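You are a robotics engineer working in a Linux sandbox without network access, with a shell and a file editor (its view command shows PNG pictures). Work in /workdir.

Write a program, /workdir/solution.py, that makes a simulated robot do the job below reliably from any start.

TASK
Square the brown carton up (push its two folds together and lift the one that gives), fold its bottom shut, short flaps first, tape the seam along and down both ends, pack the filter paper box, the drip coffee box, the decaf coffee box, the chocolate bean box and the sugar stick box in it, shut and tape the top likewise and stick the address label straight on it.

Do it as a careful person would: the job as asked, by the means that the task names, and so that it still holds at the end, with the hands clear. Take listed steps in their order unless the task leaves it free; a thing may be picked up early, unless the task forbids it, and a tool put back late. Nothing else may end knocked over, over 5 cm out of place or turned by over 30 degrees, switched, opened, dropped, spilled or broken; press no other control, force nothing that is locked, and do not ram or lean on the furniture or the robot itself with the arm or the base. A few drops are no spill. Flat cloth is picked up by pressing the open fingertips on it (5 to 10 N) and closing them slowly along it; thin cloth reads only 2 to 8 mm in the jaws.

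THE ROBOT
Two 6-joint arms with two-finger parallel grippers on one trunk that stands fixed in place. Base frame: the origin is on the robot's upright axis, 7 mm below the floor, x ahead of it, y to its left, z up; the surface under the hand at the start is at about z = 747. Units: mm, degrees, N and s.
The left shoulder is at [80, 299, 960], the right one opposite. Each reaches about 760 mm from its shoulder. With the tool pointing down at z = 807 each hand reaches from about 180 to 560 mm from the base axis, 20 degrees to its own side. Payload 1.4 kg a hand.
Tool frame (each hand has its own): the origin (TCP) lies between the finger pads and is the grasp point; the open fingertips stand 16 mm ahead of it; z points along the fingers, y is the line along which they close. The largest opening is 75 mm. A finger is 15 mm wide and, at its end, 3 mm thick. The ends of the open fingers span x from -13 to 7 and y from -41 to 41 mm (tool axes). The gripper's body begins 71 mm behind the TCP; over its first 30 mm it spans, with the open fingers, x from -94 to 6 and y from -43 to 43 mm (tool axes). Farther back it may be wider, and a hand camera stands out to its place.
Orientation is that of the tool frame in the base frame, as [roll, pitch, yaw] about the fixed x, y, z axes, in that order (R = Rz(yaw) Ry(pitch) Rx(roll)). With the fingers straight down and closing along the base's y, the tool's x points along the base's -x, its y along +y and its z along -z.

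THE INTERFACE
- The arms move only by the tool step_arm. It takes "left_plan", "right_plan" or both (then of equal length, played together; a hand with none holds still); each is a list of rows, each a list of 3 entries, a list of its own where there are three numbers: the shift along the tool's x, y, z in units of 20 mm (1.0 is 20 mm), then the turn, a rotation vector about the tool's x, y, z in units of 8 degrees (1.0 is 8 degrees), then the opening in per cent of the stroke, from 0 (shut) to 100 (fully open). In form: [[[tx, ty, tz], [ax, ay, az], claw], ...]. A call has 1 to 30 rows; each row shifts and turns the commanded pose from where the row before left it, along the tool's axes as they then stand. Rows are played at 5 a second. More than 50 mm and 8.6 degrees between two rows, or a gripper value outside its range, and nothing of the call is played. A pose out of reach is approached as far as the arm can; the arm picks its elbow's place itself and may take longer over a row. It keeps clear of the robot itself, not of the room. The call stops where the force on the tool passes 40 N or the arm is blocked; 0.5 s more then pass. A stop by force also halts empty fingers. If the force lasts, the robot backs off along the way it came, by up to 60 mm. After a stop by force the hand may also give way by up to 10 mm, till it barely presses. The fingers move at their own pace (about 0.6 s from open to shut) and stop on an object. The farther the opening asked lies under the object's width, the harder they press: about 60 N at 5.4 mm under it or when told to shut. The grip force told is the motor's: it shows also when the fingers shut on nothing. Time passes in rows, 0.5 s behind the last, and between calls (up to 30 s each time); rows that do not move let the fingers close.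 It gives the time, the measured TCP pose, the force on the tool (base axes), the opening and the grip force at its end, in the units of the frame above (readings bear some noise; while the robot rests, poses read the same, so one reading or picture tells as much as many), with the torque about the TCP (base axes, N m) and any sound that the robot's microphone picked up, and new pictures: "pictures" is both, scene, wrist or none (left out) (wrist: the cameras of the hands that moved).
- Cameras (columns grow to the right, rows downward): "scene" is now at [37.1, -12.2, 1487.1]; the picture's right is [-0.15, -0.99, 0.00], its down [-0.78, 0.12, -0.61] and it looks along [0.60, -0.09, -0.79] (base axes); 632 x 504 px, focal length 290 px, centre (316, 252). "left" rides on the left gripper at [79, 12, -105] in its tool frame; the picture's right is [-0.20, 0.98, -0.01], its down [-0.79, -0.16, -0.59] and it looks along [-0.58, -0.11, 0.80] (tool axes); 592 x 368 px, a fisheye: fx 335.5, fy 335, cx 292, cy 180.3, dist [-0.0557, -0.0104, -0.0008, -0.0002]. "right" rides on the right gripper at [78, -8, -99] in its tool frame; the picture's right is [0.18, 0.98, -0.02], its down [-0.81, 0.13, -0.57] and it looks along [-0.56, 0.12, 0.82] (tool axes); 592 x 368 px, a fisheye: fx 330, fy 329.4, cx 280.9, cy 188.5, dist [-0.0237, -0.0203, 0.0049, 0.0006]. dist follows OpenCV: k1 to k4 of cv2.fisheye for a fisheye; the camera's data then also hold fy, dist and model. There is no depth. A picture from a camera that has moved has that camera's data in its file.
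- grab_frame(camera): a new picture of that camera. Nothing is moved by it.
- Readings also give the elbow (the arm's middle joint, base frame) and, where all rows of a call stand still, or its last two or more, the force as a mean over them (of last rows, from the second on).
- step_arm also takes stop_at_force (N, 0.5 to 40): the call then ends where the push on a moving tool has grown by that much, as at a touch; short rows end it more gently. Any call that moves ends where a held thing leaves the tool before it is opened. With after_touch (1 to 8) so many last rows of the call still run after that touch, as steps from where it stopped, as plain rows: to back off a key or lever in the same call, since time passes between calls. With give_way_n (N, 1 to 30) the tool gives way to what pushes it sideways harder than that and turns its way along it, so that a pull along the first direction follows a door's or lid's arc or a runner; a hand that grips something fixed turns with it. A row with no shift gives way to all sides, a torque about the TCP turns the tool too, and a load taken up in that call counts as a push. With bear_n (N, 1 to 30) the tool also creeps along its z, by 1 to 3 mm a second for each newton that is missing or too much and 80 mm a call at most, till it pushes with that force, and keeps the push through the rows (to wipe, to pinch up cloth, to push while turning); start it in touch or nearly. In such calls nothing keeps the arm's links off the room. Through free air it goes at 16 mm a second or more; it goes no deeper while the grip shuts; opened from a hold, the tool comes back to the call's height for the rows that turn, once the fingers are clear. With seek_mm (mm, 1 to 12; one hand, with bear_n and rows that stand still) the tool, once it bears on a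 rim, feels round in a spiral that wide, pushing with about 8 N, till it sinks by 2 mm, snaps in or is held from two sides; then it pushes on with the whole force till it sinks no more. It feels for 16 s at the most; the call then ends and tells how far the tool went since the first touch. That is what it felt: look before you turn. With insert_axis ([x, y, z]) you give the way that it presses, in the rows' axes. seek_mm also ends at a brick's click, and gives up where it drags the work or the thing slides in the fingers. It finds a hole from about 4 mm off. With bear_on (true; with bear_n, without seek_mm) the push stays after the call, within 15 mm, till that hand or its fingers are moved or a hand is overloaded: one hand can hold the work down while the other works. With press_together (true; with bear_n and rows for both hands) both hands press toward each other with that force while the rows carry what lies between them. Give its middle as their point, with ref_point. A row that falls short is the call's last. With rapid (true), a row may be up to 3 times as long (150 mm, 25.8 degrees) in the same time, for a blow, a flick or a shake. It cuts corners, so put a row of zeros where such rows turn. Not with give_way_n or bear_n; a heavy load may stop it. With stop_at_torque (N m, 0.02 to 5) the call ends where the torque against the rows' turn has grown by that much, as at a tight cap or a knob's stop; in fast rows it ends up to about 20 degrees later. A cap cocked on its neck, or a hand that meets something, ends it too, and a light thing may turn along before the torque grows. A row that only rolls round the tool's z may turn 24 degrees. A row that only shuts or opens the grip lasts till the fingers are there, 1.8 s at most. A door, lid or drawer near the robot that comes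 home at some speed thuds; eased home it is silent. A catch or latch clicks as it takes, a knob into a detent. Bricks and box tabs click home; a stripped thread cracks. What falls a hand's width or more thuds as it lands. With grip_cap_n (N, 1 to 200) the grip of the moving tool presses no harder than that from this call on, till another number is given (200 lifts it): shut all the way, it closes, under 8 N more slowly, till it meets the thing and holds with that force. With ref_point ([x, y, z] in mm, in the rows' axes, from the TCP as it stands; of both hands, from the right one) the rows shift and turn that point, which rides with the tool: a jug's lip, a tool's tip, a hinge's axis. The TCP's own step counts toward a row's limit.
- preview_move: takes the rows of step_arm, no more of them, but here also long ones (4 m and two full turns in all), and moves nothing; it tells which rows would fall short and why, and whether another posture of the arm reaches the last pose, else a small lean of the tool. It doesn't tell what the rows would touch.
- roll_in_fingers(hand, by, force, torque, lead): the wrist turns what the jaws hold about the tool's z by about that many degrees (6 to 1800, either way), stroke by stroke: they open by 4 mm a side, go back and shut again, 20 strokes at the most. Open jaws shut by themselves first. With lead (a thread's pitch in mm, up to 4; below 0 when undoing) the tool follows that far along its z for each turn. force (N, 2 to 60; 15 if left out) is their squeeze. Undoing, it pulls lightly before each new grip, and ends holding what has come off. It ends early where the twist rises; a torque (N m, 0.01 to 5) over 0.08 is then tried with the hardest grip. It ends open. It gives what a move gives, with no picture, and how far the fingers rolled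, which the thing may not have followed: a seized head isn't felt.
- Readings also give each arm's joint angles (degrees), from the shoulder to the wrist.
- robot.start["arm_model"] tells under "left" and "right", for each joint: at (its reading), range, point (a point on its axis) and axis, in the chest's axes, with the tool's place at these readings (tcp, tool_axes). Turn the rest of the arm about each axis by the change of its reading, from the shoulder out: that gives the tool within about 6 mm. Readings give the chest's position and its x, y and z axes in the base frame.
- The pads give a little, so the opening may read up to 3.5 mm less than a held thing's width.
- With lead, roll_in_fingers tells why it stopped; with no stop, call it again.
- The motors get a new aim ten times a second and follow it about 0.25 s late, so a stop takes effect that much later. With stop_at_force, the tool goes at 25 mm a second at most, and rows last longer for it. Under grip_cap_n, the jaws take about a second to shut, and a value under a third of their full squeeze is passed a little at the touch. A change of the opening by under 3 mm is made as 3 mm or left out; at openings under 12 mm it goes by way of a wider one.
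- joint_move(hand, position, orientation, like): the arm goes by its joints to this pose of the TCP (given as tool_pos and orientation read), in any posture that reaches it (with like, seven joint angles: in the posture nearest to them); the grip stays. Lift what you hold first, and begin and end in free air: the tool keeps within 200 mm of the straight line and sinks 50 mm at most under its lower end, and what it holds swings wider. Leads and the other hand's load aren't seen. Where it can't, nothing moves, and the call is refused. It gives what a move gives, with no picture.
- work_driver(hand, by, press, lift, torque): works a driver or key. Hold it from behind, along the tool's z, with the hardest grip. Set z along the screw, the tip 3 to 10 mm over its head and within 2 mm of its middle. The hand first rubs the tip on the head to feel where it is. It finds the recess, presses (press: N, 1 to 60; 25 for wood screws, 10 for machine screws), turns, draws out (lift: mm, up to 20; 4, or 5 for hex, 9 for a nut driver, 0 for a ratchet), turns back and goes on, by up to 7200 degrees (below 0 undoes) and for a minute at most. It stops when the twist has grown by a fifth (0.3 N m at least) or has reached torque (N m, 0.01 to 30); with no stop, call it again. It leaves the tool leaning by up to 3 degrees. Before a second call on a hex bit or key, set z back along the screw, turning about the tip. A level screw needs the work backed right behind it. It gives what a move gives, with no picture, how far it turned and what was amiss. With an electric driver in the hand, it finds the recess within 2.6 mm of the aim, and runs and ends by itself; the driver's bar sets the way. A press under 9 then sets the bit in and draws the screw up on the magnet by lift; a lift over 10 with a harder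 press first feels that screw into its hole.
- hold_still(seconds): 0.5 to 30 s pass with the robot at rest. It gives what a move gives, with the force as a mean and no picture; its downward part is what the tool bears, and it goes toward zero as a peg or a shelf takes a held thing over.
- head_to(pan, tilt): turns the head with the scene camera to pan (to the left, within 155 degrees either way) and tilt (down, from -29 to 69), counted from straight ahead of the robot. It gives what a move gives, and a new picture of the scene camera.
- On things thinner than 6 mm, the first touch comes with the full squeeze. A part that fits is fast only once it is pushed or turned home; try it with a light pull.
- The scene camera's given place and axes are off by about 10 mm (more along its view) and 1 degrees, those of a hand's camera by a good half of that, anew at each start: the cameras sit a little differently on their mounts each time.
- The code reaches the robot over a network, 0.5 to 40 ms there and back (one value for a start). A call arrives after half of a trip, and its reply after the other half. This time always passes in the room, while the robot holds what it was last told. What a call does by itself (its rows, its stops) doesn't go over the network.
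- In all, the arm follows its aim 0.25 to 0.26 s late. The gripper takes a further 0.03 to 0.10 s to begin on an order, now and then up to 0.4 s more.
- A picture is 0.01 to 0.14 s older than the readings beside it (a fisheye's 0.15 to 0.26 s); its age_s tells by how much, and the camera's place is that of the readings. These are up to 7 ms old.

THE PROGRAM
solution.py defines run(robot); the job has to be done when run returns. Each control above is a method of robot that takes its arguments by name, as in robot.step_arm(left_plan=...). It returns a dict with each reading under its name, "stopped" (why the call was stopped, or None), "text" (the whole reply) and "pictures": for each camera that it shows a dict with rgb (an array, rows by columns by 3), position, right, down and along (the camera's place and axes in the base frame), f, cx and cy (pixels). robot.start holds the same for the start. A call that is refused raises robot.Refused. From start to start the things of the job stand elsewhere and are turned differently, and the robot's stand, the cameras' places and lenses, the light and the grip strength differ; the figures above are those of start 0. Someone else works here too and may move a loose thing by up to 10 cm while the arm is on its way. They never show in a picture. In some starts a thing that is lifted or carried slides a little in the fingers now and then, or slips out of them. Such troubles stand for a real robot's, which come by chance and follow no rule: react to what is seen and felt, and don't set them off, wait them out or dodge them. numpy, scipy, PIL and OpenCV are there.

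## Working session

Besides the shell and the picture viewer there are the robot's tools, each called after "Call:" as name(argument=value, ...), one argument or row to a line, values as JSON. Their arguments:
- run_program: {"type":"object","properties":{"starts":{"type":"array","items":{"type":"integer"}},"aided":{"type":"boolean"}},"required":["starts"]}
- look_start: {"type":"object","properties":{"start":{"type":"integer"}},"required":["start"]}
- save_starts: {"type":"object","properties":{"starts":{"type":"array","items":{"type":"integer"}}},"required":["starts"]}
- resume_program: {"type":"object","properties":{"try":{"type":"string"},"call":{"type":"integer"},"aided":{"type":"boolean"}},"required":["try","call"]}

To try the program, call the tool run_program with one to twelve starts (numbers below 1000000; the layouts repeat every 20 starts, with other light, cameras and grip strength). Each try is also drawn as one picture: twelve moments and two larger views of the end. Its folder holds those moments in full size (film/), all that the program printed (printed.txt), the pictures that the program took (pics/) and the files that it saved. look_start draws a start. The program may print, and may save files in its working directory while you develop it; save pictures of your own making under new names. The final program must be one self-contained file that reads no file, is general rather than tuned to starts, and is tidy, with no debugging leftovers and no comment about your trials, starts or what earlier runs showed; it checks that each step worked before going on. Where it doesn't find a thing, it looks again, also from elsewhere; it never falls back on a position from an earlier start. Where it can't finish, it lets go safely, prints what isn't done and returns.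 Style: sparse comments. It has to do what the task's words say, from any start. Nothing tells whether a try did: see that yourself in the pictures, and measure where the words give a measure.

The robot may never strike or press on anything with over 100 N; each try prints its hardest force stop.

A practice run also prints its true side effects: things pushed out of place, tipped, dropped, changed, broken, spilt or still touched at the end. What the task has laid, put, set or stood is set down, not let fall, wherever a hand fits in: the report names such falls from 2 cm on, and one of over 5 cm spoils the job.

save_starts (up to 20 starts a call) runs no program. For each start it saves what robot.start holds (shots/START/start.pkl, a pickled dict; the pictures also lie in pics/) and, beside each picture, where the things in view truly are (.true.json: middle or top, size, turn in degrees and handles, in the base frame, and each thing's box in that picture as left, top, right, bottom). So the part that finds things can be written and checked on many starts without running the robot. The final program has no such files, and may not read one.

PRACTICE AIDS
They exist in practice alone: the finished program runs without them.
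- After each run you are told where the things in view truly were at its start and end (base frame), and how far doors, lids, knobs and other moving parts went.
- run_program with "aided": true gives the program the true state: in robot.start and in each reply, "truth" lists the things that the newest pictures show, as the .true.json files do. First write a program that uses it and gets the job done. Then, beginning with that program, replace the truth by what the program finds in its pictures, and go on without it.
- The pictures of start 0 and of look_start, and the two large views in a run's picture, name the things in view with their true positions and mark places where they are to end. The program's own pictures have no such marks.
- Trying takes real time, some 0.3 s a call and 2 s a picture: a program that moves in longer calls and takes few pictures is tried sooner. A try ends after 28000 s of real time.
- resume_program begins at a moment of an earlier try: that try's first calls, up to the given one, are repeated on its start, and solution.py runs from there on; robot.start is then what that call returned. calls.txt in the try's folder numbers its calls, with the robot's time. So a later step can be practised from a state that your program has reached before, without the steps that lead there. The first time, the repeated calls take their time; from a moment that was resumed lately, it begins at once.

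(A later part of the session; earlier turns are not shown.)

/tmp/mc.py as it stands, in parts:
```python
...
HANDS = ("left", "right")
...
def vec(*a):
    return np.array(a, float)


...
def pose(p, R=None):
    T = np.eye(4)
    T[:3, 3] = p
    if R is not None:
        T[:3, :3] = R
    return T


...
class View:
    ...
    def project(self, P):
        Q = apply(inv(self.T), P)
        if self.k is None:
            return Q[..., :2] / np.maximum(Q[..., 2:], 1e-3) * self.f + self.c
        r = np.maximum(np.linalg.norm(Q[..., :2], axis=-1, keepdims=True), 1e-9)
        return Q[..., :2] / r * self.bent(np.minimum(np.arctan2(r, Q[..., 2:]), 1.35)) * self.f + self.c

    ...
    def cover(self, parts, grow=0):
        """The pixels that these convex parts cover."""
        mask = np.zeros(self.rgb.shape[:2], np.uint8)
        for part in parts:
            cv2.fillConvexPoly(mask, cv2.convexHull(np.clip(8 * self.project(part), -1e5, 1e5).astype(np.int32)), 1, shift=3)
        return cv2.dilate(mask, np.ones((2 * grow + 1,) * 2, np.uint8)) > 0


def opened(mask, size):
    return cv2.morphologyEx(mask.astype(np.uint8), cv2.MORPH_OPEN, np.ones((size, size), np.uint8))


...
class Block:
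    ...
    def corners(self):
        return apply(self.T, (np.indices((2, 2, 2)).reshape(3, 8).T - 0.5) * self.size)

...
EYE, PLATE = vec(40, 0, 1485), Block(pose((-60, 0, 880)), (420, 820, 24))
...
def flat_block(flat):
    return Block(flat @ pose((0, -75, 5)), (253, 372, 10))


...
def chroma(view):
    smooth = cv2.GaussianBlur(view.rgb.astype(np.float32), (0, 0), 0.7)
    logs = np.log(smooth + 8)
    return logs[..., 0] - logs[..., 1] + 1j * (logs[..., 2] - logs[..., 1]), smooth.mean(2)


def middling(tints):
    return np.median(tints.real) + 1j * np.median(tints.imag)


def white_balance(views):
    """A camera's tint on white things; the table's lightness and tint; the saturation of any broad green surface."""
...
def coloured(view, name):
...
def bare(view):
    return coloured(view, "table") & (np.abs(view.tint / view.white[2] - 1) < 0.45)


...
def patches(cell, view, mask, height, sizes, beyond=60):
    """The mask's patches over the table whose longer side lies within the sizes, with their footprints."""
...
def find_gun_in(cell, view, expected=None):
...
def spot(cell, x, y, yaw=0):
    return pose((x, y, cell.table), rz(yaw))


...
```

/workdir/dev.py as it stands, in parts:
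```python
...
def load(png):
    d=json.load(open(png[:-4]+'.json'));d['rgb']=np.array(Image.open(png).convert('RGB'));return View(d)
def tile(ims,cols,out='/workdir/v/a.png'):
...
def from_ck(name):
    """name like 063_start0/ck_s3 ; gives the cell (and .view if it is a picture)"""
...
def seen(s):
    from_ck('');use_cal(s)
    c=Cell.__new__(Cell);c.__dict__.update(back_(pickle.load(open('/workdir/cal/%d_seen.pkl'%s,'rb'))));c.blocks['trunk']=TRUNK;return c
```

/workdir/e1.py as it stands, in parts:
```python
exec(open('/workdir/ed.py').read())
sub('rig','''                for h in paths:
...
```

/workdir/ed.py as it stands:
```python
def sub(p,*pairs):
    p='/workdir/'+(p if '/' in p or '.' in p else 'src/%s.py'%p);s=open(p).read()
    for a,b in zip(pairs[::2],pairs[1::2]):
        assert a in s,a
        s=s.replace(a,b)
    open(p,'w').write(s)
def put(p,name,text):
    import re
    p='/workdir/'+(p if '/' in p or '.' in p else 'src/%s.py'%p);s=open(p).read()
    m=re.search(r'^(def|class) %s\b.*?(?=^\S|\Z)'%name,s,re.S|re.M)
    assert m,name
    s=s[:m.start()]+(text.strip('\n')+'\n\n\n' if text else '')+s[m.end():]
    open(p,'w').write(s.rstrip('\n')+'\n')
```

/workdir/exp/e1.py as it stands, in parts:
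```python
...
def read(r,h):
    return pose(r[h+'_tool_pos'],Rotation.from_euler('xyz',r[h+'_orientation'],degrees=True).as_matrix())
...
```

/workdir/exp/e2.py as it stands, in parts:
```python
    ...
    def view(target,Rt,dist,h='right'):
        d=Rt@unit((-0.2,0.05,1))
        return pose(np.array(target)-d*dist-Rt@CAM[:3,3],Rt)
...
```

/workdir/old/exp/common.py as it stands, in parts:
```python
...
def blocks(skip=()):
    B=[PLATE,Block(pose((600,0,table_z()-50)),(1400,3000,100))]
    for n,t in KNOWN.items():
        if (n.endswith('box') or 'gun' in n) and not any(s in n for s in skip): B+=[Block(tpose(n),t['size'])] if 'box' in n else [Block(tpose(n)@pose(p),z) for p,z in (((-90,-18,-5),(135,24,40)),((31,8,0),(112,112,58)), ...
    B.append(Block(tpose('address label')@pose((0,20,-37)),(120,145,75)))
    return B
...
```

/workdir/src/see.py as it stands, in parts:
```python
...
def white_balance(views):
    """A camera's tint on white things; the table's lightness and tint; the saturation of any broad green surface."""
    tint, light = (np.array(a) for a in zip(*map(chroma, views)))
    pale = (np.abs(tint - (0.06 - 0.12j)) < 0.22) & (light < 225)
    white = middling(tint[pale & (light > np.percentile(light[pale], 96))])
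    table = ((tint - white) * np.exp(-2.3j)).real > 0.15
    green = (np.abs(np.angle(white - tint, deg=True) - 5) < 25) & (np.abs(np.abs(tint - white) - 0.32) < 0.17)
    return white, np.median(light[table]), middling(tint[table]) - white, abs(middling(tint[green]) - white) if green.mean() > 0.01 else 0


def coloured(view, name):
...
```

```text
truly, at the start (base frame, mm): brown carton middle [391.0, 27.0, 743.0], turned -94.0 degrees; filter paper box middle [277.0, 240.0, 755.0], turned 21.0 degrees; brown carton inside top [347.0, 30.0, 820.0], turned -94.0 degrees; drip coffee box middle [318.0, 398.0, 761.0], turned 101.0 degrees; decaf coffee box middle [520.0, 273.0, 761.0], turned -7.0 degrees; chocolate bean box middle [475.0, 165.0, 758.0], turned -22.0 degrees; sugar stick box middle [514.0, 363.0, 756.0], turned 55.0 degrees; address label middle [320.0, -512.0, 817.0], turned -88.0 degrees; label feeder middle [353.0, -510.0, 779.0], turned -88.0 degrees; red tape gun middle [348.0, -298.0, 770.0], turned -3.0 degrees; slate coaster middle [395.0, 657.0, 745.0], turned -47.0 degrees; brown carton right bottom flap middle [293.0, -151.0, 746.0], turned to -0.0 degrees (shut 90.0, open 0.0); brown carton right wall middle [377.0, -158.0, 746.0], turned to 2.0 degrees (shut 90.0, open 0.0); brown carton back bottom flap middle [291.0, -116.0, 752.0], turned to 0.0 degrees (shut 90.0, open 0.0); size sign middle [567.0, 644.0, 776.0], turned -78.0 degrees; brown carton back wall middle [380.0, -123.0, 752.0], turned to 178.0 degrees (shut 90.0, open 0.0)
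truly, at the end (base frame, mm): brown carton middle [566.0, 95.0, 794.0], turned -94.0 degrees; label feeder middle [353.0, -510.0, 779.0], turned -88.0 degrees; red tape gun middle [371.0, -296.0, 770.0], turned -2.0 degrees; slate coaster middle [395.0, 657.0, 745.0], turned -47.0 degrees; roast sample tin middle [231.0, -794.0, 772.0], turned -96.0 degrees; riser knob middle [321.0, -800.0, 750.0], turned -96.0 degrees; brown carton left wall middle [497.0, 213.0, 794.0], turned to 91.1 degrees (shut 90.0, open 0.0); roast sample tin middle [223.0, -869.0, 772.0], turned -96.0 degrees; brown carton left top flap middle [494.0, 175.0, 841.0], turned to 89.9 degrees (shut 90.0, open 0.0)
truly, parts that move: brown carton right bottom flap turns from 90 (shut) to 0 (open) degrees: -0 at the start, -0.1 to 168.3 on the way, 89.7 at the end; brown carton right wall turns from 90 (shut) to 0 (open) degrees: 2 at the start, 2 to 135 on the way, 91.1 at the end; brown carton back bottom flap turns from 90 (shut) to 0 (open) degrees: 0 at the start, -1.5 to 90.6 on the way, 90 at the end; brown carton back wall turns from 90 (shut) to 0 (open) degrees: 178 at the start, 45 to 178 on the way, 88.9 at the end; brown carton back top flap turns from 90 (shut) to 0 (open) degrees: 0 at the start, 0 to 90.3 on the way, 90.2 at the end; brown carton left bottom flap turns from 90 (shut) to 0 (open) degrees: 0 at the start, 0 to 165 on the way, 90 at the end; brown carton left wall turns from 90 (shut) to 0 (open) degrees: 2 at the start, 2 to 135 on the way, 91.1 at the end; brown carton front bottom flap turns from 90 (shut) to 0 (open) degrees: 0 at the start, -5 to 90.6 on the way, 90.1 at the end
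Trouble: stopped in row 5 (left hand): the held thing left the tool; the commanded pose is now the measured one.
Trouble: stopped in row 5 (left hand): the held thing left the tool; the commanded pose is now the measured one.
Trouble: stopped in row 4 (left hand): the force on the tool passed its limit at 40 N (the readings are from after the stop); the commanded pose is now the measured one.
Trouble: stopped in row 5 (left hand): the force on the tool passed its limit at 40 N (the readings are from after the stop); the commanded pose is now the measured one.
Trouble: the filter paper box is not where it was.

start 831: the program ran to its end; ended at 1677 s after 931 calls; force stops 1, the hardest at 40 N; side effects: none; picture: runs/097_start831/film.png
truly, at the start (base frame, mm): brown carton middle [444.0, 29.0, 750.0], turned -73.0 degrees; filter paper box middle [346.0, 245.0, 762.0], turned -111.0 degrees; brown carton inside top [401.0, 16.0, 827.0], turned -73.0 degrees; drip coffee box middle [657.0, 179.0, 768.0], turned -15.0 degrees; decaf coffee box middle [597.0, 368.0, 768.0], turned -159.0 degrees; chocolate bean box middle [488.0, 391.0, 765.0], turned 97.0 degrees; sugar stick box middle [517.0, 215.0, 763.0], turned 179.0 degrees; address label middle [537.0, -470.0, 823.0], turned -102.0 degrees; brown carton front bottom flap middle [359.0, 3.0, 750.0], turned to 0.0 degrees (shut 90.0, open 0.0); brown carton left bottom flap middle [352.0, 37.0, 757.0], turned to 0.0 degrees (shut 90.0, open 0.0); brown carton back bottom flap middle [403.0, -141.0, 759.0], turned to 0.0 degrees (shut 90.0, open 0.0); brown carton left wall middle [434.0, 62.0, 757.0], turned to 2.0 degrees (shut 90.0, open 0.0); brown carton back wall middle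 [488.0, -114.0, 759.0], turned to 178.0 degrees (shut 90.0, open 0.0); slate coaster middle [421.0, 711.0, 752.0], turned -52.0 degrees; brown carton left top flap middle [515.0, 87.0, 757.0], turned to 0.0 degrees (shut 90.0, open 0.0); brown carton front top flap middle [529.0, 55.0, 750.0], turned to 0.0 degrees (shut 90.0, open 0.0)
truly, at the end (base frame, mm): brown carton middle [564.0, 100.0, 801.0], turned -93.0 degrees; slate coaster middle [421.0, 711.0, 752.0], turned -52.0 degrees; label feeder middle [570.0, -477.0, 786.0], turned -102.0 degrees; red tape gun middle [499.0, -289.0, 777.0], turned 5.0 degrees; brown carton left wall middle [492.0, 217.0, 801.0], turned to 91.1 degrees (shut 90.0, open 0.0); brown carton left top flap middle [490.0, 179.0, 848.0], turned to 90.0 degrees (shut 90.0, open 0.0)
truly, parts that move: brown carton front bottom flap turns from 90 (shut) to 0 (open) degrees: 0 at the start, -1.5 to 90.6 on the way, 90.1 at the end; brown carton left bottom flap turns from 90 (shut) to 0 (open) degrees: 0 at the start, 0 to 167.5 on the way, 89.7 at the end; brown carton back bottom flap turns from 90 (shut) to 0 (open) degrees: 0 at the start, -1.8 to 90.6 on the way, 90.1 at the end; brown carton left wall turns from 90 (shut) to 0 (open) degrees: 2 at the start, 2 to 135 on the way, 91.1 at the end; brown carton back wall turns from 90 (shut) to 0 (open) degrees: 178 at the start, 45 to 178 on the way, 88.9 at the end; brown carton left top flap turns from 90 (shut) to 0 (open) degrees: 0 at the start, 0 to 111.8 on the way, 90 at the end; brown carton front top flap turns from 90 (shut) to 0 (open) degrees: 0 at the start, -1 to 90.3 on the way, 90.2 at the end; brown carton back top flap turns from 90 (shut) to 0 (open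) degrees: 0 at the start, -0.1 to 90.3 on the way, 90.3 at the end
Trouble: stopped in row 6 (left hand): the force on the tool passed its limit at 40 N (the readings are from after the stop); the commanded pose is now the measured one.

start 832: the program ran to its end; ended at 1605 s after 886 calls; force stops 0; side effects: none; picture: runs/097_start832/film.png
truly, at the start (base frame, mm): brown carton middle [280.0, 79.0, 743.0], turned -79.0 degrees; filter paper box middle [360.0, 432.0, 755.0], turned 28.0 degrees; brown carton inside top [236.0, 70.0, 820.0], turned -79.0 degrees; drip coffee box middle [377.0, 313.0, 761.0], turned -94.0 degrees; decaf coffee box middle [479.0, 166.0, 761.0], turned 111.0 degrees; chocolate bean box middle [286.0, 245.0, 758.0], turned -6.0 degrees; sugar stick box middle [581.0, 259.0, 756.0], turned -60.0 degrees; address label middle [305.0, -480.0, 816.0], turned -111.0 degrees; brown carton back wall middle [310.0, -68.0, 752.0], turned to 178.0 degrees (shut 90.0, open 0.0); brown carton back bottom flap middle [223.0, -86.0, 752.0], turned to 0.0 degrees (shut 90.0, open 0.0); brown carton front bottom flap middle [193.0, 61.0, 743.0], turned to 0.0 degrees (shut 90.0, open 0.0); brown carton left wall middle [273.0, 113.0, 750.0], turned to 2.0 degrees (shut 90.0, open 0.0); brown carton left bottom flap middle [190.0, 96.0, 750.0], turned to 0.0 degrees (shut 90.0, open 0.0); brown carton back top flap middle [397.0, -51.0, 752.0], turned to 0.0 degrees (shut 90.0, open 0.0); brown carton front top flap middle [367.0, 96.0, 743.0], turned to 0.0 degrees (shut 90.0, open 0.0); brown carton left top flap middle [356.0, 130.0, 750.0], turned to 0.0 degrees (shut 90.0, open 0.0)
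truly, at the end (base frame, mm): brown carton middle [568.0, 98.0, 794.0], turned -93.0 degrees; address label middle [464.0, 99.0, 846.0], turned -3.0 degrees; label feeder middle [335.0, -492.0, 779.0], turned -111.0 degrees; red tape gun middle [382.0, -292.0, 770.0], turned -13.0 degrees; slate coaster middle [361.0, 719.0, 745.0], turned -28.0 degrees; roast sample tin middle [292.0, -781.0, 772.0], turned -94.0 degrees; brown carton left wall middle [498.0, 216.0, 794.0], turned to 91.1 degrees (shut 90.0, open 0.0); brown carton left top flap middle [495.0, 178.0, 840.0], turned to 89.9 degrees (shut 90.0, open 0.0); roast sample tin middle [287.0, -856.0, 772.0], turned -94.0 degrees
truly, parts that move: brown carton back wall turns from 90 (shut) to 0 (open) degrees: 178 at the start, 45 to 178 on the way, 88.9 at the end; brown carton back bottom flap turns from 90 (shut) to 0 (open) degrees: 0 at the start, -2.2 to 90.7 on the way, 90 at the end; brown carton front bottom flap turns from 90 (shut) to 0 (open) degrees: 0 at the start, -4.4 to 90.6 on the way, 90 at the end; brown carton left wall turns from 90 (shut) to 0 (open) degrees: 2 at the start, 2 to 106.7 on the way, 91.1 at the end; brown carton left bottom flap turns from 90 (shut) to 0 (open) degrees: 0 at the start, 0 to 164.9 on the way, 90 at the end; brown carton back top flap turns from 90 (shut) to 0 (open) degrees: 0 at the start, 0 to 90.3 on the way, 90.3 at the end; brown carton front top flap turns from 90 (shut) to 0 (open) degrees: 0 at the start, -0.5 to 90.3 on the way, 90.2 at the end; brown carton left top flap turns from 90 (shut) to 0 (open) degrees: 0 at the start, 0 to 108.7 on the way, 89.9 at the end

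start 833: the program ran to its end; ended at 223 s after 150 calls; force stops 0; side effects: none; picture: runs/097_start833/film.png
truly, at the start (base frame, mm): brown carton middle [428.0, 175.0, 739.0], turned -72.0 degrees; filter paper box middle [425.0, 499.0, 751.0], turned -152.0 degrees; brown carton inside top [385.0, 161.0, 815.0], turned -72.0 degrees; drip coffee box middle [292.0, 434.0, 757.0], turned -10.0 degrees; decaf coffee box middle [433.0, 380.0, 757.0], turned 36.0 degrees; chocolate bean box middle [568.0, 323.0, 754.0], turned 143.0 degrees; sugar stick box middle [235.0, 265.0, 752.0], turned 68.0 degrees; address label middle [380.0, -372.0, 812.0], turned -72.0 degrees; brown carton back bottom flap middle [390.0, 5.0, 748.0], turned to 0.0 degrees (shut 90.0, open 0.0); brown carton front bottom flap middle [343.0, 148.0, 739.0], turned to 0.0 degrees (shut 90.0, open 0.0); brown carton left bottom flap middle [336.0, 182.0, 745.0], turned to 0.0 degrees (shut 90.0, open 0.0); brown carton back wall middle [474.0, 33.0, 748.0], turned to 178.0 degrees (shut 90.0, open 0.0); brown carton left wall middle [417.0, 208.0, 745.0], turned to 2.0 degrees (shut 90.0, open 0.0); brown carton left top flap middle [498.0, 235.0, 745.0], turned to 0.0 degrees (shut 90.0, open 0.0); red tape gun middle [466.0, -186.0, 766.0], turned 15.0 degrees; brown carton back top flap middle [559.0, 60.0, 748.0], turned to 0.0 degrees (shut 90.0, open 0.0)
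truly, at the end (base frame, mm): brown carton middle [428.0, 175.0, 739.0], turned -72.0 degrees; filter paper box middle [425.0, 499.0, 751.0], turned -152.0 degrees; brown carton inside top [385.0, 161.0, 815.0], turned -72.0 degrees; drip coffee box middle [292.0, 434.0, 757.0], turned -10.0 degrees; decaf coffee box middle [433.0, 380.0, 757.0], turned 36.0 degrees; chocolate bean box middle [568.0, 323.0, 754.0], turned 143.0 degrees; sugar stick box middle [235.0, 265.0, 752.0], turned 68.0 degrees; address label middle [380.0, -372.0, 812.0], turned -72.0 degrees; label feeder middle [412.0, -362.0, 774.0], turned -72.0 degrees; roast sample tin middle [416.0, -670.0, 768.0], turned -86.0 degrees; brown carton left bottom flap middle [336.0, 182.0, 745.0], turned to 0.0 degrees (shut 90.0, open 0.0); roast sample tin middle [421.0, -745.0, 768.0], turned -86.0 degrees; brown carton left wall middle [417.0, 208.0, 745.0], turned to 2.0 degrees (shut 90.0, open 0.0); riser knob middle [506.0, -660.0, 746.0], turned -86.0 degrees; brown carton front bottom flap middle [343.0, 148.0, 739.0], turned to 0.0 degrees (shut 90.0, open 0.0); brown carton left top flap middle [498.0, 235.0, 745.0], turned to 0.0 degrees (shut 90.0, open 0.0)
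truly, parts that move: brown carton back bottom flap turns from 90 (shut) to 0 (open) degrees: 0 at the start, 0 to 0 on the way, 0 at the end; brown carton front bottom flap turns from 90 (shut) to 0 (open) degrees: 0 at the start, 0 to 0 on the way, 0 at the end; brown carton left bottom flap turns from 90 (shut) to 0 (open) degrees: 0 at the start, 0 to 0 on the way, 0 at the end; brown carton back wall turns from 90 (shut) to 0 (open) degrees: 178 at the start, 178 to 178 on the way, 178 at the end; brown carton left wall turns from 90 (shut) to 0 (open) degrees: 2 at the start, 2 to 2 on the way, 2 at the end; brown carton left top flap turns from 90 (shut) to 0 (open) degrees: 0 at the start, 0 to 0 on the way, 0 at the end; brown carton back top flap turns from 90 (shut) to 0 (open) degrees: 0 at the start, 0 to 0 on the way, 0 at the end; brown carton front top flap turns from 90 (shut) to 0 (open) degrees: 0 at the start, 0 to 0 on the way, 0 at the end
Trouble: the tape gun is nowhere to be seen.
Trouble: the tape gun is nowhere to be seen.
Trouble: the tape gun is nowhere to be seen.
Trouble: the tape gun is nowhere to be seen.
Trouble: the tape gun is nowhere to be seen.

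start 834: the program ran to its end; ended at 1715 s after 931 calls; force stops 0; side effects: none; picture: runs/097_start834/film.png
truly, at the start (base frame, mm): filter paper box middle [623.0, 397.0, 750.0], turned -27.0 degrees; brown carton inside top [477.0, 124.0, 814.0], turned -91.0 degrees; drip coffee box middle [528.0, 298.0, 756.0], turned -19.0 degrees; decaf coffee box middle [510.0, 453.0, 756.0], turned -164.0 degrees; chocolate bean box middle [700.0, 188.0, 753.0], turned 25.0 degrees; sugar stick box middle [405.0, 401.0, 751.0], turned 147.0 degrees; address label middle [481.0, -361.0, 811.0], turned -91.0 degrees; brown carton back bottom flap middle [431.0, -25.0, 747.0], turned to 0.0 degrees (shut 90.0, open 0.0); brown carton front bottom flap middle [433.0, 125.0, 737.0], turned to 0.0 degrees (shut 90.0, open 0.0); brown carton left bottom flap middle [438.0, 160.0, 744.0], turned to 0.0 degrees (shut 90.0, open 0.0); brown carton back wall middle [519.0, -27.0, 747.0], turned to 178.0 degrees (shut 90.0, open 0.0); brown carton left wall middle [523.0, 158.0, 744.0], turned to 2.0 degrees (shut 90.0, open 0.0); brown carton back top flap middle [608.0, -28.0, 747.0], turned to 0.0 degrees (shut 90.0, open 0.0); red tape gun middle [553.0, -222.0, 765.0], turned 9.0 degrees; brown carton front top flap middle [611.0, 122.0, 737.0], turned to 0.0 degrees (shut 90.0, open 0.0); brown carton left top flap middle [608.0, 157.0, 744.0], turned to 0.0 degrees (shut 90.0, open 0.0)
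truly, at the end (base frame, mm): brown carton middle [566.0, 96.0, 788.0], turned -93.0 degrees; label feeder middle [514.0, -362.0, 773.0], turned -91.0 degrees; roast sample tin middle [472.0, -700.0, 767.0], turned -91.0 degrees; brown carton left wall middle [496.0, 214.0, 788.0], turned to 91.0 degrees (shut 90.0, open 0.0)
truly, parts that move: brown carton back bottom flap turns from 90 (shut) to 0 (open) degrees: 0 at the start, -1.4 to 90.7 on the way, 90 at the end; brown carton front bottom flap turns from 90 (shut) to 0 (open) degrees: 0 at the start, -4.5 to 90.6 on the way, 90 at the end; brown carton left bottom flap turns from 90 (shut) to 0 (open) degrees: 0 at the start, 0 to 165.3 on the way, 89.9 at the end; brown carton back wall turns from 90 (shut) to 0 (open) degrees: 178 at the start, 45 to 178 on the way, 89 at the end; brown carton left wall turns from 90 (shut) to 0 (open) degrees: 2 at the start, 2 to 135 on the way, 91 at the end; brown carton back top flap turns from 90 (shut) to 0 (open) degrees: 0 at the start, 0 to 90.3 on the way, 90.3 at the end; brown carton front top flap turns from 90 (shut) to 0 (open) degrees: 0 at the start, -0.2 to 90.3 on the way, 90.2 at the end; brown carton left top flap turns from 90 (shut) to 0 (open) degrees: 0 at the start, 0 to 111.4 on the way, 90 at the end
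```

```bash
cd /workdir; head -12 runs/097_start833/log.txt | cut -c1-200; cat > t.py <<'EOF'
exec(open('dev.py').read())
import glob
L=sorted(int(f.split('_v')[1][:-4]) for f in glob.glob('runs/097_start833/ck_v*'))
c=from_ck('097_start833/ck_v%d'%L[1]);v=c.view;print(L[:5],c.white,c.table)
print(find_gun_in(c,v))
m=coloured(v,'red')
print([(mid.round()) for _,mid in patches(c,v,opened(m,2),48,(5,190))])
P=v.project(vec(466,-186,780)).astype(int)
cr=lambda a:cv2.resize(a[P[1]-70:P[1]+70,P[0]-70:P[0]+70],None,fx=3,fy=3,interpolation=cv2.INTER_NEAREST)
tile([v.rgb[42:462],cr(v.rgb),cr((m*255).astype(np.uint8))],3)
EOF
python3 t.py; for s in 830 831; do grep -B9 -A4 "passed its limit at 40 N (the readings$" runs/097_start$s/log.txt | grep -v '^>' | cut -c1-170 | head -34; echo; done; grep -h "^TROUBLE" runs/097_start83[01]/log.txt | sed 's/.*one //'
```

```text
STEP 0 look the table over call 0 t 0 22:57 cpu 0
calibration [  0.7  -4.7 -23.1   0.1   0.1  -0.4   2.9  -8.5   5.2   0.1   0.2  -0.6  -0.1  -0.1   0.1   1.4  -0.2  -0.5   7.4  -1.5  -1.6   0.1   0.1  -0.2  -0.8  -0.9   0.1  -0.   -0.6   0.1   0.2  
   0.5  -1.7  -8.4   0.5  -0.6  -0.1   0.1] miss 0.28231272431747 tips [ 0.  -0.4 -1.  -0.4 -0.7  0.1 -0.1 -0.6  0.1] 488
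sheet [ 928.1 -955.9    3.4] 0.97
STEP 1 make room call 55 t 74 23:00 cpu 10
TROUBLE the tape gun is nowhere to be seen make_room:2768 find_things:1512 see_gun:1452 look_for:1356
TROUBLE the tape gun is nowhere to be seen make_room:2768 find_things:1512 see_gun:1452 look_for:1356
TROUBLE the tape gun is nowhere to be seen make_room:2768 find_things:1512 see_gun:1452 look_for:1356
TROUBLE the tape gun is nowhere to be seen make_room:2768 find_things:1512 see_gun:1452 look_for:1356
TROUBLE the tape gun is nowhere to be seen make_room:2768 find_things:1512 see_gun:1452 look_for:1356
GAVE UP
[55, 56, 57, 59, 61] {'left': (np.complex64(0.026394844-0.09394789j), np.float32(77.93852), np.complex64(-0.24545145+0.15975428j), 0), 'right': (np.complex64(0.054337025-0.13276958j), np.float32(59.355343), np.complex64(-0.2617458+0.15829277j), 0), 'scene': (np.complex64(0.13648033-0.18646312j), np.float32(70.56059), np.complex64(-0.18368983+0.19270921j), np.float32(0.28832772))} 737.2246752698763
None
[]
  hover [0. 0.] -1 1.0
    decaf [ 4. -4. -1.] 1 tilt 0 
    decaf [ 8. -1. -1.] 0 tilt 0 
left []
dragged t=261 l[398 144 766] e[-9 0 -4] F[1 -3 7] o40 r[429 -77 769] e[-7 -5 0] F[-3 -3 8] o40  C[403 106 743] y-83 t0 bw=178 
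left []
STEP 2 square the carton call 155 t 271 23:07 cpu 75
left []
square 13 [ 28.   0.  10.   0. -22.  15.  46.  -0.]
  !call 168 stopped in row 4 (left hand): the force on the tool passed its limit at 40 N (the readings
TROUBLE stopped in row 4 (left hand): the force on the tool passed its limit at 40 N (the readings are from after the stop); the commanded pose is now the measured one sq
left []
square 13 [ 30.  -0.  10.   1. -21.  15.  46.   0.]
open t=334 l[382 224 756] e[-2 -1 1] F[-2 12 4] o0 r[431 -147 781] e[1 2 -3] F[1 -13 0] o0  C[404 105 750] y-83 t4 bw=178 
  !call 191 stopped in row 5 (left hand): the force on the tool passed its limit at 40 N (the readings
TROUBLE stopped in row 5 (left hand): the force on the tool passed its limit at 40 N (the readings are from after the stop); the commanded pose is now the measured one sq
left []
dragged t=366 l[403 140 766] e[-4 -3 -4] F[1 -4 5] o40 r[432 -71 769] e[-5 1 0] F[-1 -2 9] o40  C[409 105 743] y-83 t0 bw=178 
left []

    drip  [-3.  2. -7.] -1 tilt 2 
    drip  [ 2.  3. -4.] -1 tilt 0 
left []
dragged t=196 l[399 142 777] e[-7 -1 -3] F[1 -3 5] o40 r[431 -75 779] e[-5 -3 -1] F[1 0 5] o40  C[408 105 750] y-82 t0 bw=178 
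left []
STEP 2 square the carton call 122 t 206 23:04 cpu 48
left []
square 14 [-33.   0.  10.  -0. -34.  15.  36.  -0.]
open t=235 l[382 216 767] e[-4 -2 2] F[-2 13 2] o0 r[441 -154 791] e[2 2 -2] F[2 -12 0] o0  C[408 102 757] y-81 t4 bw=178 
  !call 137 stopped in row 6 (left hand): the force on the tool passed its limit at 40 N (the readings
TROUBLE stopped in row 6 (left hand): the force on the tool passed its limit at 40 N (the readings are from after the stop); the commanded pose is now the measured one sq
left []
dragged t=269 l[400 141 777] e[-6 -3 -2] F[2 -3 5] o40 r[430 -73 778] e[-6 -2 -2] F[-1 -2 8] o40  C[405 109 750] y-82 t0 bw=178 
left []

make_room:2775 clear_boxes:2474 <genexpr>:2474 shift_box:2386
make_room:2775 clear_boxes:2474 <genexpr>:2474 shift_box:2386
square_carton:2786 square_up:1705 span_after:1701 together:1526
square_carton:2786 square_up:1707 span_after:1701 together:1526
TROUBLE the filter paper box is not where it was pack_boxes:2805 pack_box:2537 take_box:2301 confirm_box:1439
square_carton:2786 square_up:1707 span_after:1701 together:1526
```

View /workdir/v/a.png

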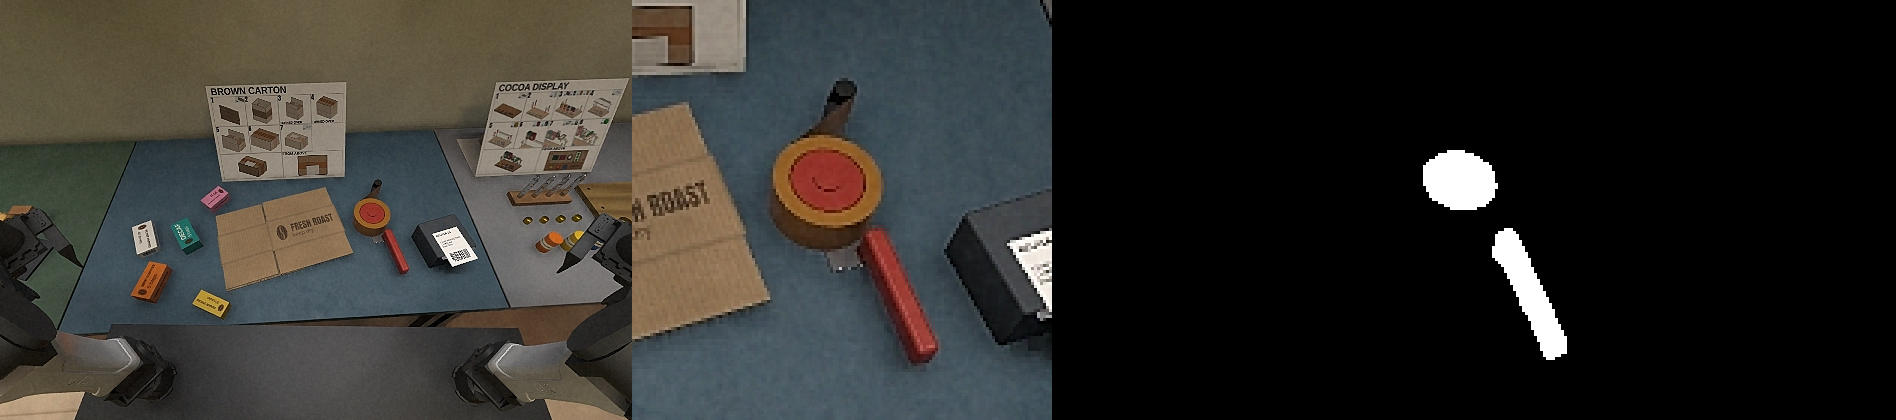

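```bash
cd /workdir; cat > t.py <<'EOF'
exec(open('dev.py').read())
c=from_ck('097_start833/ck_v56');v=c.view
m=bare(v)
for n,(x,y) in dict(table=(380,330),table2=(170,200),table3=(110,330),nb=(560,320),nb2=(460,210),green=(40,210),plate=(300,420),sheet=(280,215),label=(450,285)).items(): t=v.tint[y-3:y+3,x-3:x+3].mean();print(n,np.round(t,2),round(np.angle(t,deg=True)),round(abs(t),2),v.light[y,x].round(2))
tile([(m*255).astype(np.uint8)[::2,::2],(coloured(v,'table')*255).astype(np.uint8)[::2,::2]],3)
EOF
python3 t.py; cat src/calib.py | head -70
```

```text
table (-0.31+0.27j) 139 0.41 1.26
table2 (-0.34+0.26j) 142 0.43 0.8
table3 (-0.32+0.27j) 140 0.42 1.02
nb (-0.11+0.18j) 121 0.21 1.71
nb2 (-0.1+0.17j) 119 0.2 1.27
green (-0.31-0.05j) -171 0.31 0.76
plate (-0.12+0.19j) 122 0.23 1.12
sheet (-0.07+0.1j) 128 0.12 1.94
label (-0.11+0.15j) 126 0.19 2.96


SURVEY = [(-6, 10, 98, 74, 62, -47), (3, -15, 111, 70, 89, -76), (10, 38, 70, 80, 88, -90), (38, 30, 84, 60, 115, -40),
          (30, 4, 125, 23, 68, -38), (29, 24, 98, 36, 112, 16), (43, 42, 57, 72, 101, 66), (44, 32, 82, 47, 98, 94),
          (18, 10, 92, 66, 66, 60), (13, -5, 108, 68, 105, 73), (12, -4, 130, 24, 95, 2)]
PARK = (-50, -5, 105, 72, 90, 0)
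FINGERTIPS = np.array([[4.6, -39.1, 16], [4.6, 39.3, 16]])


def find_fingertips(views, mount):
    """Pixels of the two open fingertips: what stays the same in all of a hand's pictures."""
    stack = np.sort([cv2.GaussianBlur(v.rgb, (0, 0), 0.6) for v in views], 0).astype(np.float32)
    change = (stack[-4:].mean(0) - stack[:4].mean(0)).sum(2)
    change = cv2.resize(change, None, fx=4, fy=4, interpolation=cv2.INTER_CUBIC)
    eye = copy.copy(views[0])
    eye.T = mount
    found = []
    for point in FINGERTIPS:
        end, root = (eye.project([point, point + (0, 0, -30)]) + 0.5) * 4 - 0.5
        way = unit(end - root)
        x0, y0 = np.maximum(end - 240, 0).astype(int)
        patch = change[y0:y0 + 480, x0:x0 + 480]
        grid = np.dstack(np.indices(patch.shape)[::-1]) + (x0, y0)
        near = np.linalg.norm(grid - root, axis=2) < 120
        still = np.percentile(patch[near], 5)
        beyond = np.median(patch[np.linalg.norm(grid - end - 140 * way, axis=2) < 85])
        labels = cv2.connectedComponents(opened(patch < still + 0.22 * (beyond - still), 7))[1]
        inside = labels[near & (labels > 0)]
        if not len(inside):
            return None
        finger = grid[labels == np.bincount(inside).argmax()]
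        rough = finger[finger @ way > (finger @ way).max() - 8].mean(0)
        if np.linalg.norm(rough - end) > 160:
            return None
        line = rough + np.outer(np.arange(-12, 28), way)
        end = line[2 + np.convolve(change[tuple(line.round().astype(int).T[::-1])], (1, 1, 0, -1, -1), "valid").argmax()]
        found.append((end + 0.5) / 4 - 0.5)
    return np.array(found)


def feature_tracks(views):
    sift = cv2.SIFT_create(1500, contrastThreshold=0.015)
    masks = {"scene": None}
    for h in HANDS:
        stack = np.array([cv2.GaussianBlur(v.rgb, (0, 0), 2) for v in views if v.camera == h], np.float32)
        change = stack.std(0).max(2)
        masks[h] = cv2.erode((change > 0.4 * np.median(change)).astype(np.uint8), np.ones((9, 9), np.uint8))
    found = []
    for v in views:
        points, marks = sift.detectAndCompute(cv2.cvtColor(v.rgb, cv2.COLOR_RGB2GRAY), masks[v.camera])
        rays = v.rays(np.array([p.pt for p in points]) - 0.25) @ v.T[:3, :3]
        found.append((rays, np.sqrt(marks / marks.sum(1, keepdims=True))))
    parent = {}

    def root(a):
        while parent.setdefault(a, a) != a:
            a = parent[a]
        return a

    for i, (rays_i, marks_i) in enumerate(found):
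        for j, (rays_j, marks_j) in enumerate(found[:i]):
            likeness = marks_i @ marks_j.T
            b = likeness.argmax(1)
            best = np.partition(likeness, -2, axis=1)[:, -2:]
            a = np.flatnonzero((likeness.argmax(0)[b] == np.arange(len(b))) & (1 - best[:, 1] < 0.6 * (1 - best[:, 0])))
            if len(a) < 10:
                continue
            p, q = rays_i[a], rays_j[b[a]]
            fits = cv2.findEssentialMat(p[:, :2] / p[:, 2:], q[:, :2] / q[:, 2:], np.eye(3), cv2.RANSAC, 0.995, 0.003, 200)[1]
            if fits is not None and np.count_nonzero(fits) >= 10:
```

View /workdir/v/a.png

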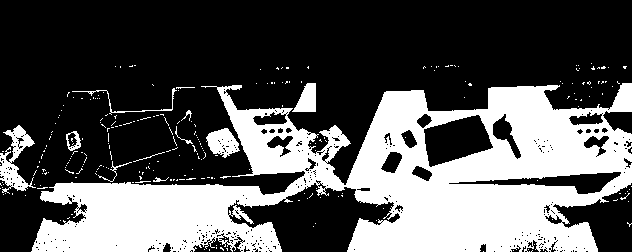

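```bash
cd /workdir; sed -n '/^def survey/,/^def /p' src/calib.py; ls runs | sed 's/_.*//' | uniq -c | tail -25 | tr '\n' ' '; ls runs/097_start833/pics | grep png | head -30 | tr '\n' ' '; python3 -c "
import json;d=json.load(open('shots/13/pics/000_scene.true.json'));print([ (t['name'],t.get('box')) for t in d['things'] if 'carton ' not in t['name'] or 'leaf' in t['name']]);print(d['things'][0])"; for n in $(seq 5010 5119); do [ -d /tmp/dry_start$n ] && echo -n "$n:$(tail -1 /tmp/dry_start$n/log.txt | cut -c1-10 | sed 's/STEP 4 END/ok/') "; done
```

```text
def survey(rig):
    """Pictures from many postures, for calibrating the joints' zeros and the cameras' mounts."""
    for h in HANDS:
        rig.go(h, chain(h, vec(*PARK))[-1], STROKE, joints=True, speed=200)
    views = [rig.look(gaze=(25, 45)), rig.look(gaze=(-25, 45)), rig.look()]
    for h in HANDS:
        for q in SURVEY:
            rig.go(h, chain(h, vec(*q))[-1], joints=True, speed=200, dwell=2)
            views.insert(0, rig.look(h))
        rig.go(h, chain(h, vec(*PARK))[-1], joints=True, speed=200)
    return views
      4 068       1 069       1 070       4 071       1 072       1 073       4 074       4 075       1 076       1 077      12 078      12 079      12 080      12 081      12 082      12 083      12 084      12 085      12 091      12 092       1 093       3 094       1 095      12 096      12 097 000_left.png 000_right.png 000_scene.png 004_scene.png 005_scene.png 006_scene.png 007_scene.png 008_scene.png 009_scene.png 011_left.png 014_left.png 016_left.png 018_left.png 021_left.png 023_left.png 026_left.png 028_left.png 030_left.png 033_left.png 035_left.png 039_right.png 042_right.png 044_right.png 046_right.png 049_right.png 051_right.png 054_right.png 056_right.png 058_right.png 061_right.png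 [('brown carton', None), ('filter paper box', [130, 205, 162, 245]), ('drip coffee box', [134, 248, 175, 291]), ('decaf coffee box', [170, 202, 206, 242]), ('chocolate bean box', [201, 168, 234, 199]), ('sugar stick box', [197, 278, 238, 308]), ('address label', [455, 217, 503, 259]), ('label feeder', [431, 202, 503, 261]), ('red tape gun', [367, 162, 427, 267]), ('roast sample tin', [567, 231, 578, 245]), ('riser knob', [557, 207, 568, 216])]
{'name': 'brown carton', 'centre': [428.0, 175.0, 733.0], 'size': [220.0, 101.0, 4.0], 'yaw': -72.0, 'tilt': 0, 'foot_top_z': [731.0, 734.0]}
5010:ok 5011:ok 5012:ok 5013:ok 5014:ok 5015:ok 5016:ok 5017:ok 5018:ok 5019:ok 5020:ok 5021:ok 5022:ok 5023:ok 5024:ok 5025:ok 5026:ok 5027:GAVE UP 5028:GAVE UP 5029:ok 5030:ok 5031:ok 5032:ok 5033:ok 5034:ok 5035:ok 5036:ok 5037:ok 5038:ok 5039:ok 5040:ok 5041:ok 5042:ok 5043:ok 5044:ok 5045:ok 5046:ok 5047:ok 5048:ok 5049:ok 5050:ok 5051:ok 5052: 5053:ok 5054:ok 5055:ok 5056:ok 5057:ok 5058:ok 5059:ok 5060:ok 5061:ok 5062:TROUBLE sl 5063:pack drip  
```

```bash
cd /workdir; cat > wb.py <<'EOF'
exec(open('dev.py').read())
from_ck('')
out={}
for d in sorted(glob.glob('runs/0[6-9]*_start*')):
    s=int(d.split('start')[1]);P=sorted(glob.glob(d+'/pics/0*.png'))
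    if int(d[5:8])<74 or s in out or len(P)<40 or not P[3].endswith('004_scene.png'): continue
    V={'scene':[p for p in P[3:] if 'scene' in p][1:6:2],**{h:[p for p in P[3:] if h in p][:11] for h in HANDS}}
    out[s]=V
pickle.dump(out,open('cal/wb_files.pkl','wb'));print(len(out))
EOF
python3 wb.py; cat > t.py <<'EOF'
exec(open('dev.py').read())
F=pickle.load(open('cal/wb_files.pkl','rb'));S={s:seen(s) for s in range(20)}
R={}
for s,V in F.items():
    c=S[s%20]
    if s in (801,341,707,708,726,767,107,125,126,131,133): continue
    vs=[load(p) for p in V['scene']];v=vs[2];t,l=chroma(v)
    sh=min(c.blocks['sheet'],key=lambda b:abs(b.T[1,3]));m=v.cover([Block(sh.T,sh.size*0.85).corners()]);m&=(l<225);m&=l>np.percentile(l[m],60)
    ref=middling(t[m]);card=middling(t[v.cover([Block(flat_block(c.flat).T,(180,300,1)).corners()])]);plate=middling(t[400:480,240:400])
    tab=middling(t[v.cover([Block(spot(c,560,330),(300,400,1)).corners()])])
    R[s]=dict(ref=ref,card=card,plate=plate,tab=tab,old=white_balance(vs))
pickle.dump(R,open('cal/wb_ref.pkl','wb'))
def st(a): a=np.array(a);m=middling(a);return '%s rms %.3f max %.3f'%(np.round(m,3),np.sqrt(np.mean(abs(a-m)**2)),abs(a-m).max())
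for k in ('ref',): print(k,st([r[k] for r in R.values()]))
for k in ('card','plate','tab'): print(k,'-ref',st([r[k]-r['ref'] for r in R.values()]),'| -old',st([r[k]-r['old'][0] for r in R.values()]),'| -plate',st([r[k]-r['plate'] for r in R.values()]))
e={s:r['old'][0]-r['ref'] for s,r in R.items()};print(st(list(e.values())),[(s,complex(np.round(x,2))) for s,x in e.items() if abs(x)>0.04])
EOF
python3 t.py
```

```text
81
ref (0.077-0.168j) rms 0.068 max 0.165
card -ref (0.168-0.244j) rms 0.061 max 0.295 | -old (0.183-0.267j) rms 0.069 max 0.306 | -plate (0.197-0.314j) rms 0.063 max 0.306
plate -ref (-0.028+0.073j) rms 0.020 max 0.049 | -old (-0.017+0.051j) rms 0.033 max 0.158 | -plate 0j rms 0.000 max 0.000
tab -ref (-0.21+0.254j) rms 0.093 max 0.311 | -old (-0.198+0.229j) rms 0.095 max 0.312 | -plate (-0.184+0.173j) rms 0.089 max 0.329
(-0.008+0.014j) rms 0.033 max 0.129 [(1, (-0.03999999910593033+0.07999999821186066j)), (18, (-0.03999999910593033+0.09000000357627869j)), (220, (-0.029999999329447746+0.05999999865889549j)), (312, (-0.019999999552965164+0.03999999910593033j)), (315, (-0+0.05000000074505806j)), (604, (-0.029999999329447746+0.07000000029802322j)), (607, (-0.029999999329447746+0.05999999865889549j)), (310, (-0.009999999776482582+0.05999999865889549j)), (314, (-0.019999999552965164+0.03999999910593033j)), (316, (-0.019999999552965164+0.03999999910593033j)), (317, (-0.009999999776482582+0.03999999910593033j)), (322, (-0.019999999552965164+0.05999999865889549j)), (333, (-0.019999999552965164+0.07999999821186066j)), (356, (-0.029999999329447746+0.07000000029802322j)), (809, (-0.03999999910593033+0.09000000357627869j)), (813, (-0.03999999910593033+0.07999999821186066j)), (815, (-0.03999999910593033+0.05999999865889549j)), (825, (-0.029999999329447746+0.07999999821186066j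)), (827, (-0.029999999329447746+0.03999999910593033j)), (832, (-0.019999999552965164+0.03999999910593033j)), (833, (0.07000000029802322-0.09000000357627869j))]
```

```bash
cd /workdir; cat > t.py <<'EOF'
exec(open('dev.py').read())
from_ck('')
R={}
for d in sorted(glob.glob('runs/0[789]*_start*')):
    s=int(d.split('start')[1]);L=sorted(int(f.split('_v')[1][:-4]) for f in glob.glob(d+'/ck_v*'))
    if int(d[5:8])<78 or not L or L[0]>70: continue
    try: c=from_ck(d[5:]+'/ck_v%d'%L[0])
    except Exception as e: continue
    t,l=chroma(c.view);R[s]=dict(w=c.white,plate=middling(t[400:480,240:400]),ck=d[5:]+'/ck_v%d'%L[0])
pickle.dump(R,open('cal/wb_ck.pkl','wb'));print(len(R))
def st(e,lim):
    a=np.array(list(e.values()));m=middling(a);print('%.3f%+.3fj rms %.3f'%(m.real,m.imag,np.sqrt(np.mean(abs(a-m)**2))),' '.join('%d:%.2f%+.2fj'%(s,(x-m).real,(x-m).imag) for s,x in e.items() if abs(x-m)>lim))
st({s:r['w']['scene'][0]-r['plate'] for s,r in R.items()},0.05)
tab=lambda r,k:r['w'][k][0]+r['w'][k][2]
st({s:tab(r,'scene')-r['plate'] for s,r in R.items()},0.12)
for h in HANDS: st({s:r['w'][h][2]-(tab(r,'scene')-r['plate']) for s,r in R.items()},0.08)
st({s:r['w']['left'][2]-r['w']['right'][2] for s,r in R.items()},0.07)
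EOF
python3 t.py
```

```text
95
0.017-0.051j rms 0.032 9:-0.02+0.05j 248:-0.03+0.04j 604:-0.01+0.06j 317:-0.01+0.05j 333:-0.02+0.05j 107:0.03-0.04j 813:-0.02+0.05j 815:-0.03+0.05j 833:0.10-0.12j
-0.189+0.194j rms 0.070 1:-0.11-0.09j 6:-0.02-0.14j 248:-0.01+0.12j 352:-0.10-0.07j 833:0.12-0.18j
-0.023+0.050j rms 0.042 833:-0.15+0.09j
-0.021+0.056j rms 0.044 309:0.00+0.08j 833:-0.17+0.08j
-0.005-0.005j rms 0.039 3:-0.05+0.07j 235:-0.02-0.07j 237:0.01+0.08j 312:-0.08+0.02j 607:-0.02+0.07j 333:-0.02+0.09j 828:-0.04+0.07j
```

```bash
cd /workdir; python3 - <<'EOF'
exec(open('/workdir/ed.py').read())
sub('see','''    white = middling(tint[pale & (light > np.percentile(light[pale], 96))])
''','''    white = middling(tint[pale & (light > np.percentile(light[pale], 96))])
    if views[0].camera == "scene":
        # A pale wall may pass for white here, but the robot's own grey plate is in view.
        plate = np.array([v.cover([Block(PLATE.T @ pose((125, 0, 12)), (130, 340, 0)).corners()]) for v in views])
        white = middling(tint[plate]) + 0.017 - 0.051j
''')
EOF
grep -H "^TROUBLE.*force on" runs/0[789]*/log.txt | sed -E 's/runs.//; s/.log.txt:TROUBLE stopped in//; s/the force on the tool passed its limit//; s/\(the readings.*measured one//' | cut -c1-150; grep -A12 "^square" runs/097_start83[01]/log.txt | grep -E "open|square" | cut -c20-150; for s in 5027 5028; do tail -12 /tmp/dry_start$s/log.txt | cut -c1-150; done
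```

```text
075_start4 row 20 (left hand):  at 40 N  square_carton:2331 square_up:1542 together:1354 move:380
079_start5 row 7 (left hand):  at 40 N  make_room:2456 clear_boxes:2152 <genexpr>:2152 fetch_box:2132
080_start19 row 4 (left hand):  at 40 N  square_carton:2494 square_up:1573 span_after:1569 together:1395
080_start19 row 2 (right hand):  at 40 N  tape_seam:2522 pick_gun:1769 grip_gun:1755 grip:390
096_start812 row 7 (left hand):  at 40 N  make_room:2768 clear_boxes:2467 <genexpr>:2467 shift_box:2388
097_start830 row 4 (left hand):  at 40 N  square_carton:2786 square_up:1705 span_after:1701 together:1526
097_start830 row 5 (left hand):  at 40 N  square_carton:2786 square_up:1707 span_after:1701 together:1526
097_start831 row 6 (left hand):  at 40 N  square_carton:2786 square_up:1707 span_after:1701 together:1526
og.txt:square 13 [ 28.   0.  10.   0. -22.  15.  46.  -0.]
og.txt-TROUBLE stopped in row 4 (left hand): the force on the tool passed its limit at 40 N (the readings are from after the stop);
og.txt:square 13 [ 30.  -0.  10.   1. -21.  15.  46.   0.]
og.txt-open t=334 l[382 224 756] e[-2 -1 1] F[-2 12 4] o0 r[431 -147 781] e[1 2 -3] F[1 -13 0] o0  C[404 105 750] y-83 t4 bw=178 
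og.txt-TROUBLE stopped in row 5 (left hand): the force on the tool passed its limit at 40 N (the readings are from after the stop);
og.txt:square 13 [ 36.   0.   9.  -0. -24.  14.  50.   1.]
og.txt-open t=398 l[385 227 756] e[-2 3 2] F[-1 12 2] o0 r[440 -143 781] e[2 6 -3] F[2 -12 0] o0  C[408 109 750] y-83 t4 bw=178 
og.txt-open t=399 l[385 223 757] e[-2 -2 3] F[-4 25 0] o0 r[442 -137 787] e[3 12 3] F[4 -24 3] o0  C[409 107 743] y-82 t0 bw=167 
og.txt-open t=402 l[386 224 756] e[-2 0 0] F[-1 13 -1] o0 r[444 -119 837] e[8 13 4] F[2 -12 4] o0  C[410 107 743] y-81 t0 bw=146 
og.txt:square 14 [-33.   0.  10.  -0. -34.  15.  36.  -0.]
og.txt-open t=235 l[382 216 767] e[-4 -2 2] F[-2 13 2] o0 r[441 -154 791] e[2 2 -2] F[2 -12 0] o0  C[408 102 757] y-81 t4 bw=178 
og.txt-TROUBLE stopped in row 6 (left hand): the force on the tool passed its limit at 40 N (the readings are from after the stop);
og.txt:square 14 [-23.  -0.   9.   0. -35.  15.  40.  -0.]
og.txt-open t=301 l[381 221 767] e[-1 -2 2] F[-2 12 2] o0 r[437 -150 791] e[0 1 -3] F[2 -12 0] o0  C[405 107 757] y-82 t3 bw=178 
og.txt-open t=302 l[382 217 768] e[0 -5 3] F[-4 25 1] o0 r[439 -142 794] e[2 9 1] F[3 -24 3] o0  C[406 107 750] y-82 t0 bw=168 
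og.txt-open t=305 l[380 220 768] e[-2 -3 1] F[-2 12 -3] o0 r[443 -120 850] e[9 13 9] F[3 -12 6] o0  C[408 107 750] y-80 t0 bw=144 
fetch sugar stick box -299 -301 [  0.    9.5  -6.4  46.5 111.1] [736. 595.] -86
TROUBLE the sugar stick box does not lie so that it can be packed pack_boxes:2805 pack_box:2536
pack sugar stick box 11 [-0. 48.] -181
fetch sugar stick box -299 -301 [  0.    9.5  -6.4  46.5 111.1] [736. 595.] -86
TROUBLE the sugar stick box does not lie so that it can be packed pack_boxes:2805 pack_box:2536
pack sugar stick box 11 [-0. 48.] -181
fetch sugar stick box -299 -301 [  0.    9.5  -6.4  46.5 111.1] [736. 595.] -86
TROUBLE the sugar stick box does not lie so that it can be packed pack_boxes:2805 pack_box:2536
pack sugar stick box 11 [-0. 48.] -181
fetch sugar stick box -299 -301 [  0.    9.5  -6.4  46.5 111.1] [736. 595.] -86
TROUBLE the sugar stick box does not lie so that it can be packed pack_boxes:2805 pack_box:2536
GAVE UP
fetch sugar stick box -241 -243 [  2.    5.   -1.1  38.  116.3] [776. 327.] 68
TROUBLE the sugar stick box does not lie so that it can be packed pack_boxes:2805 pack_box:2536
pack sugar stick box 11 [-31.5  48. ] -166
fetch sugar stick box -241 -243 [  2.    5.   -1.1  38.  116.3] [776. 327.] 68
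TROUBLE the sugar stick box does not lie so that it can be packed pack_boxes:2805 pack_box:2536
pack sugar stick box 11 [-31.5  48. ] -166
fetch sugar stick box -241 -243 [  2.    5.   -1.1  38.  116.3] [776. 327.] 68
TROUBLE the sugar stick box does not lie so that it can be packed pack_boxes:2805 pack_box:2536
pack sugar stick box 11 [-31.5  48. ] -166
fetch sugar stick box -241 -243 [  2.    5.   -1.1  38.  116.3] [776. 327.] 68
TROUBLE the sugar stick box does not lie so that it can be packed pack_boxes:2805 pack_box:2536
GAVE UP
```

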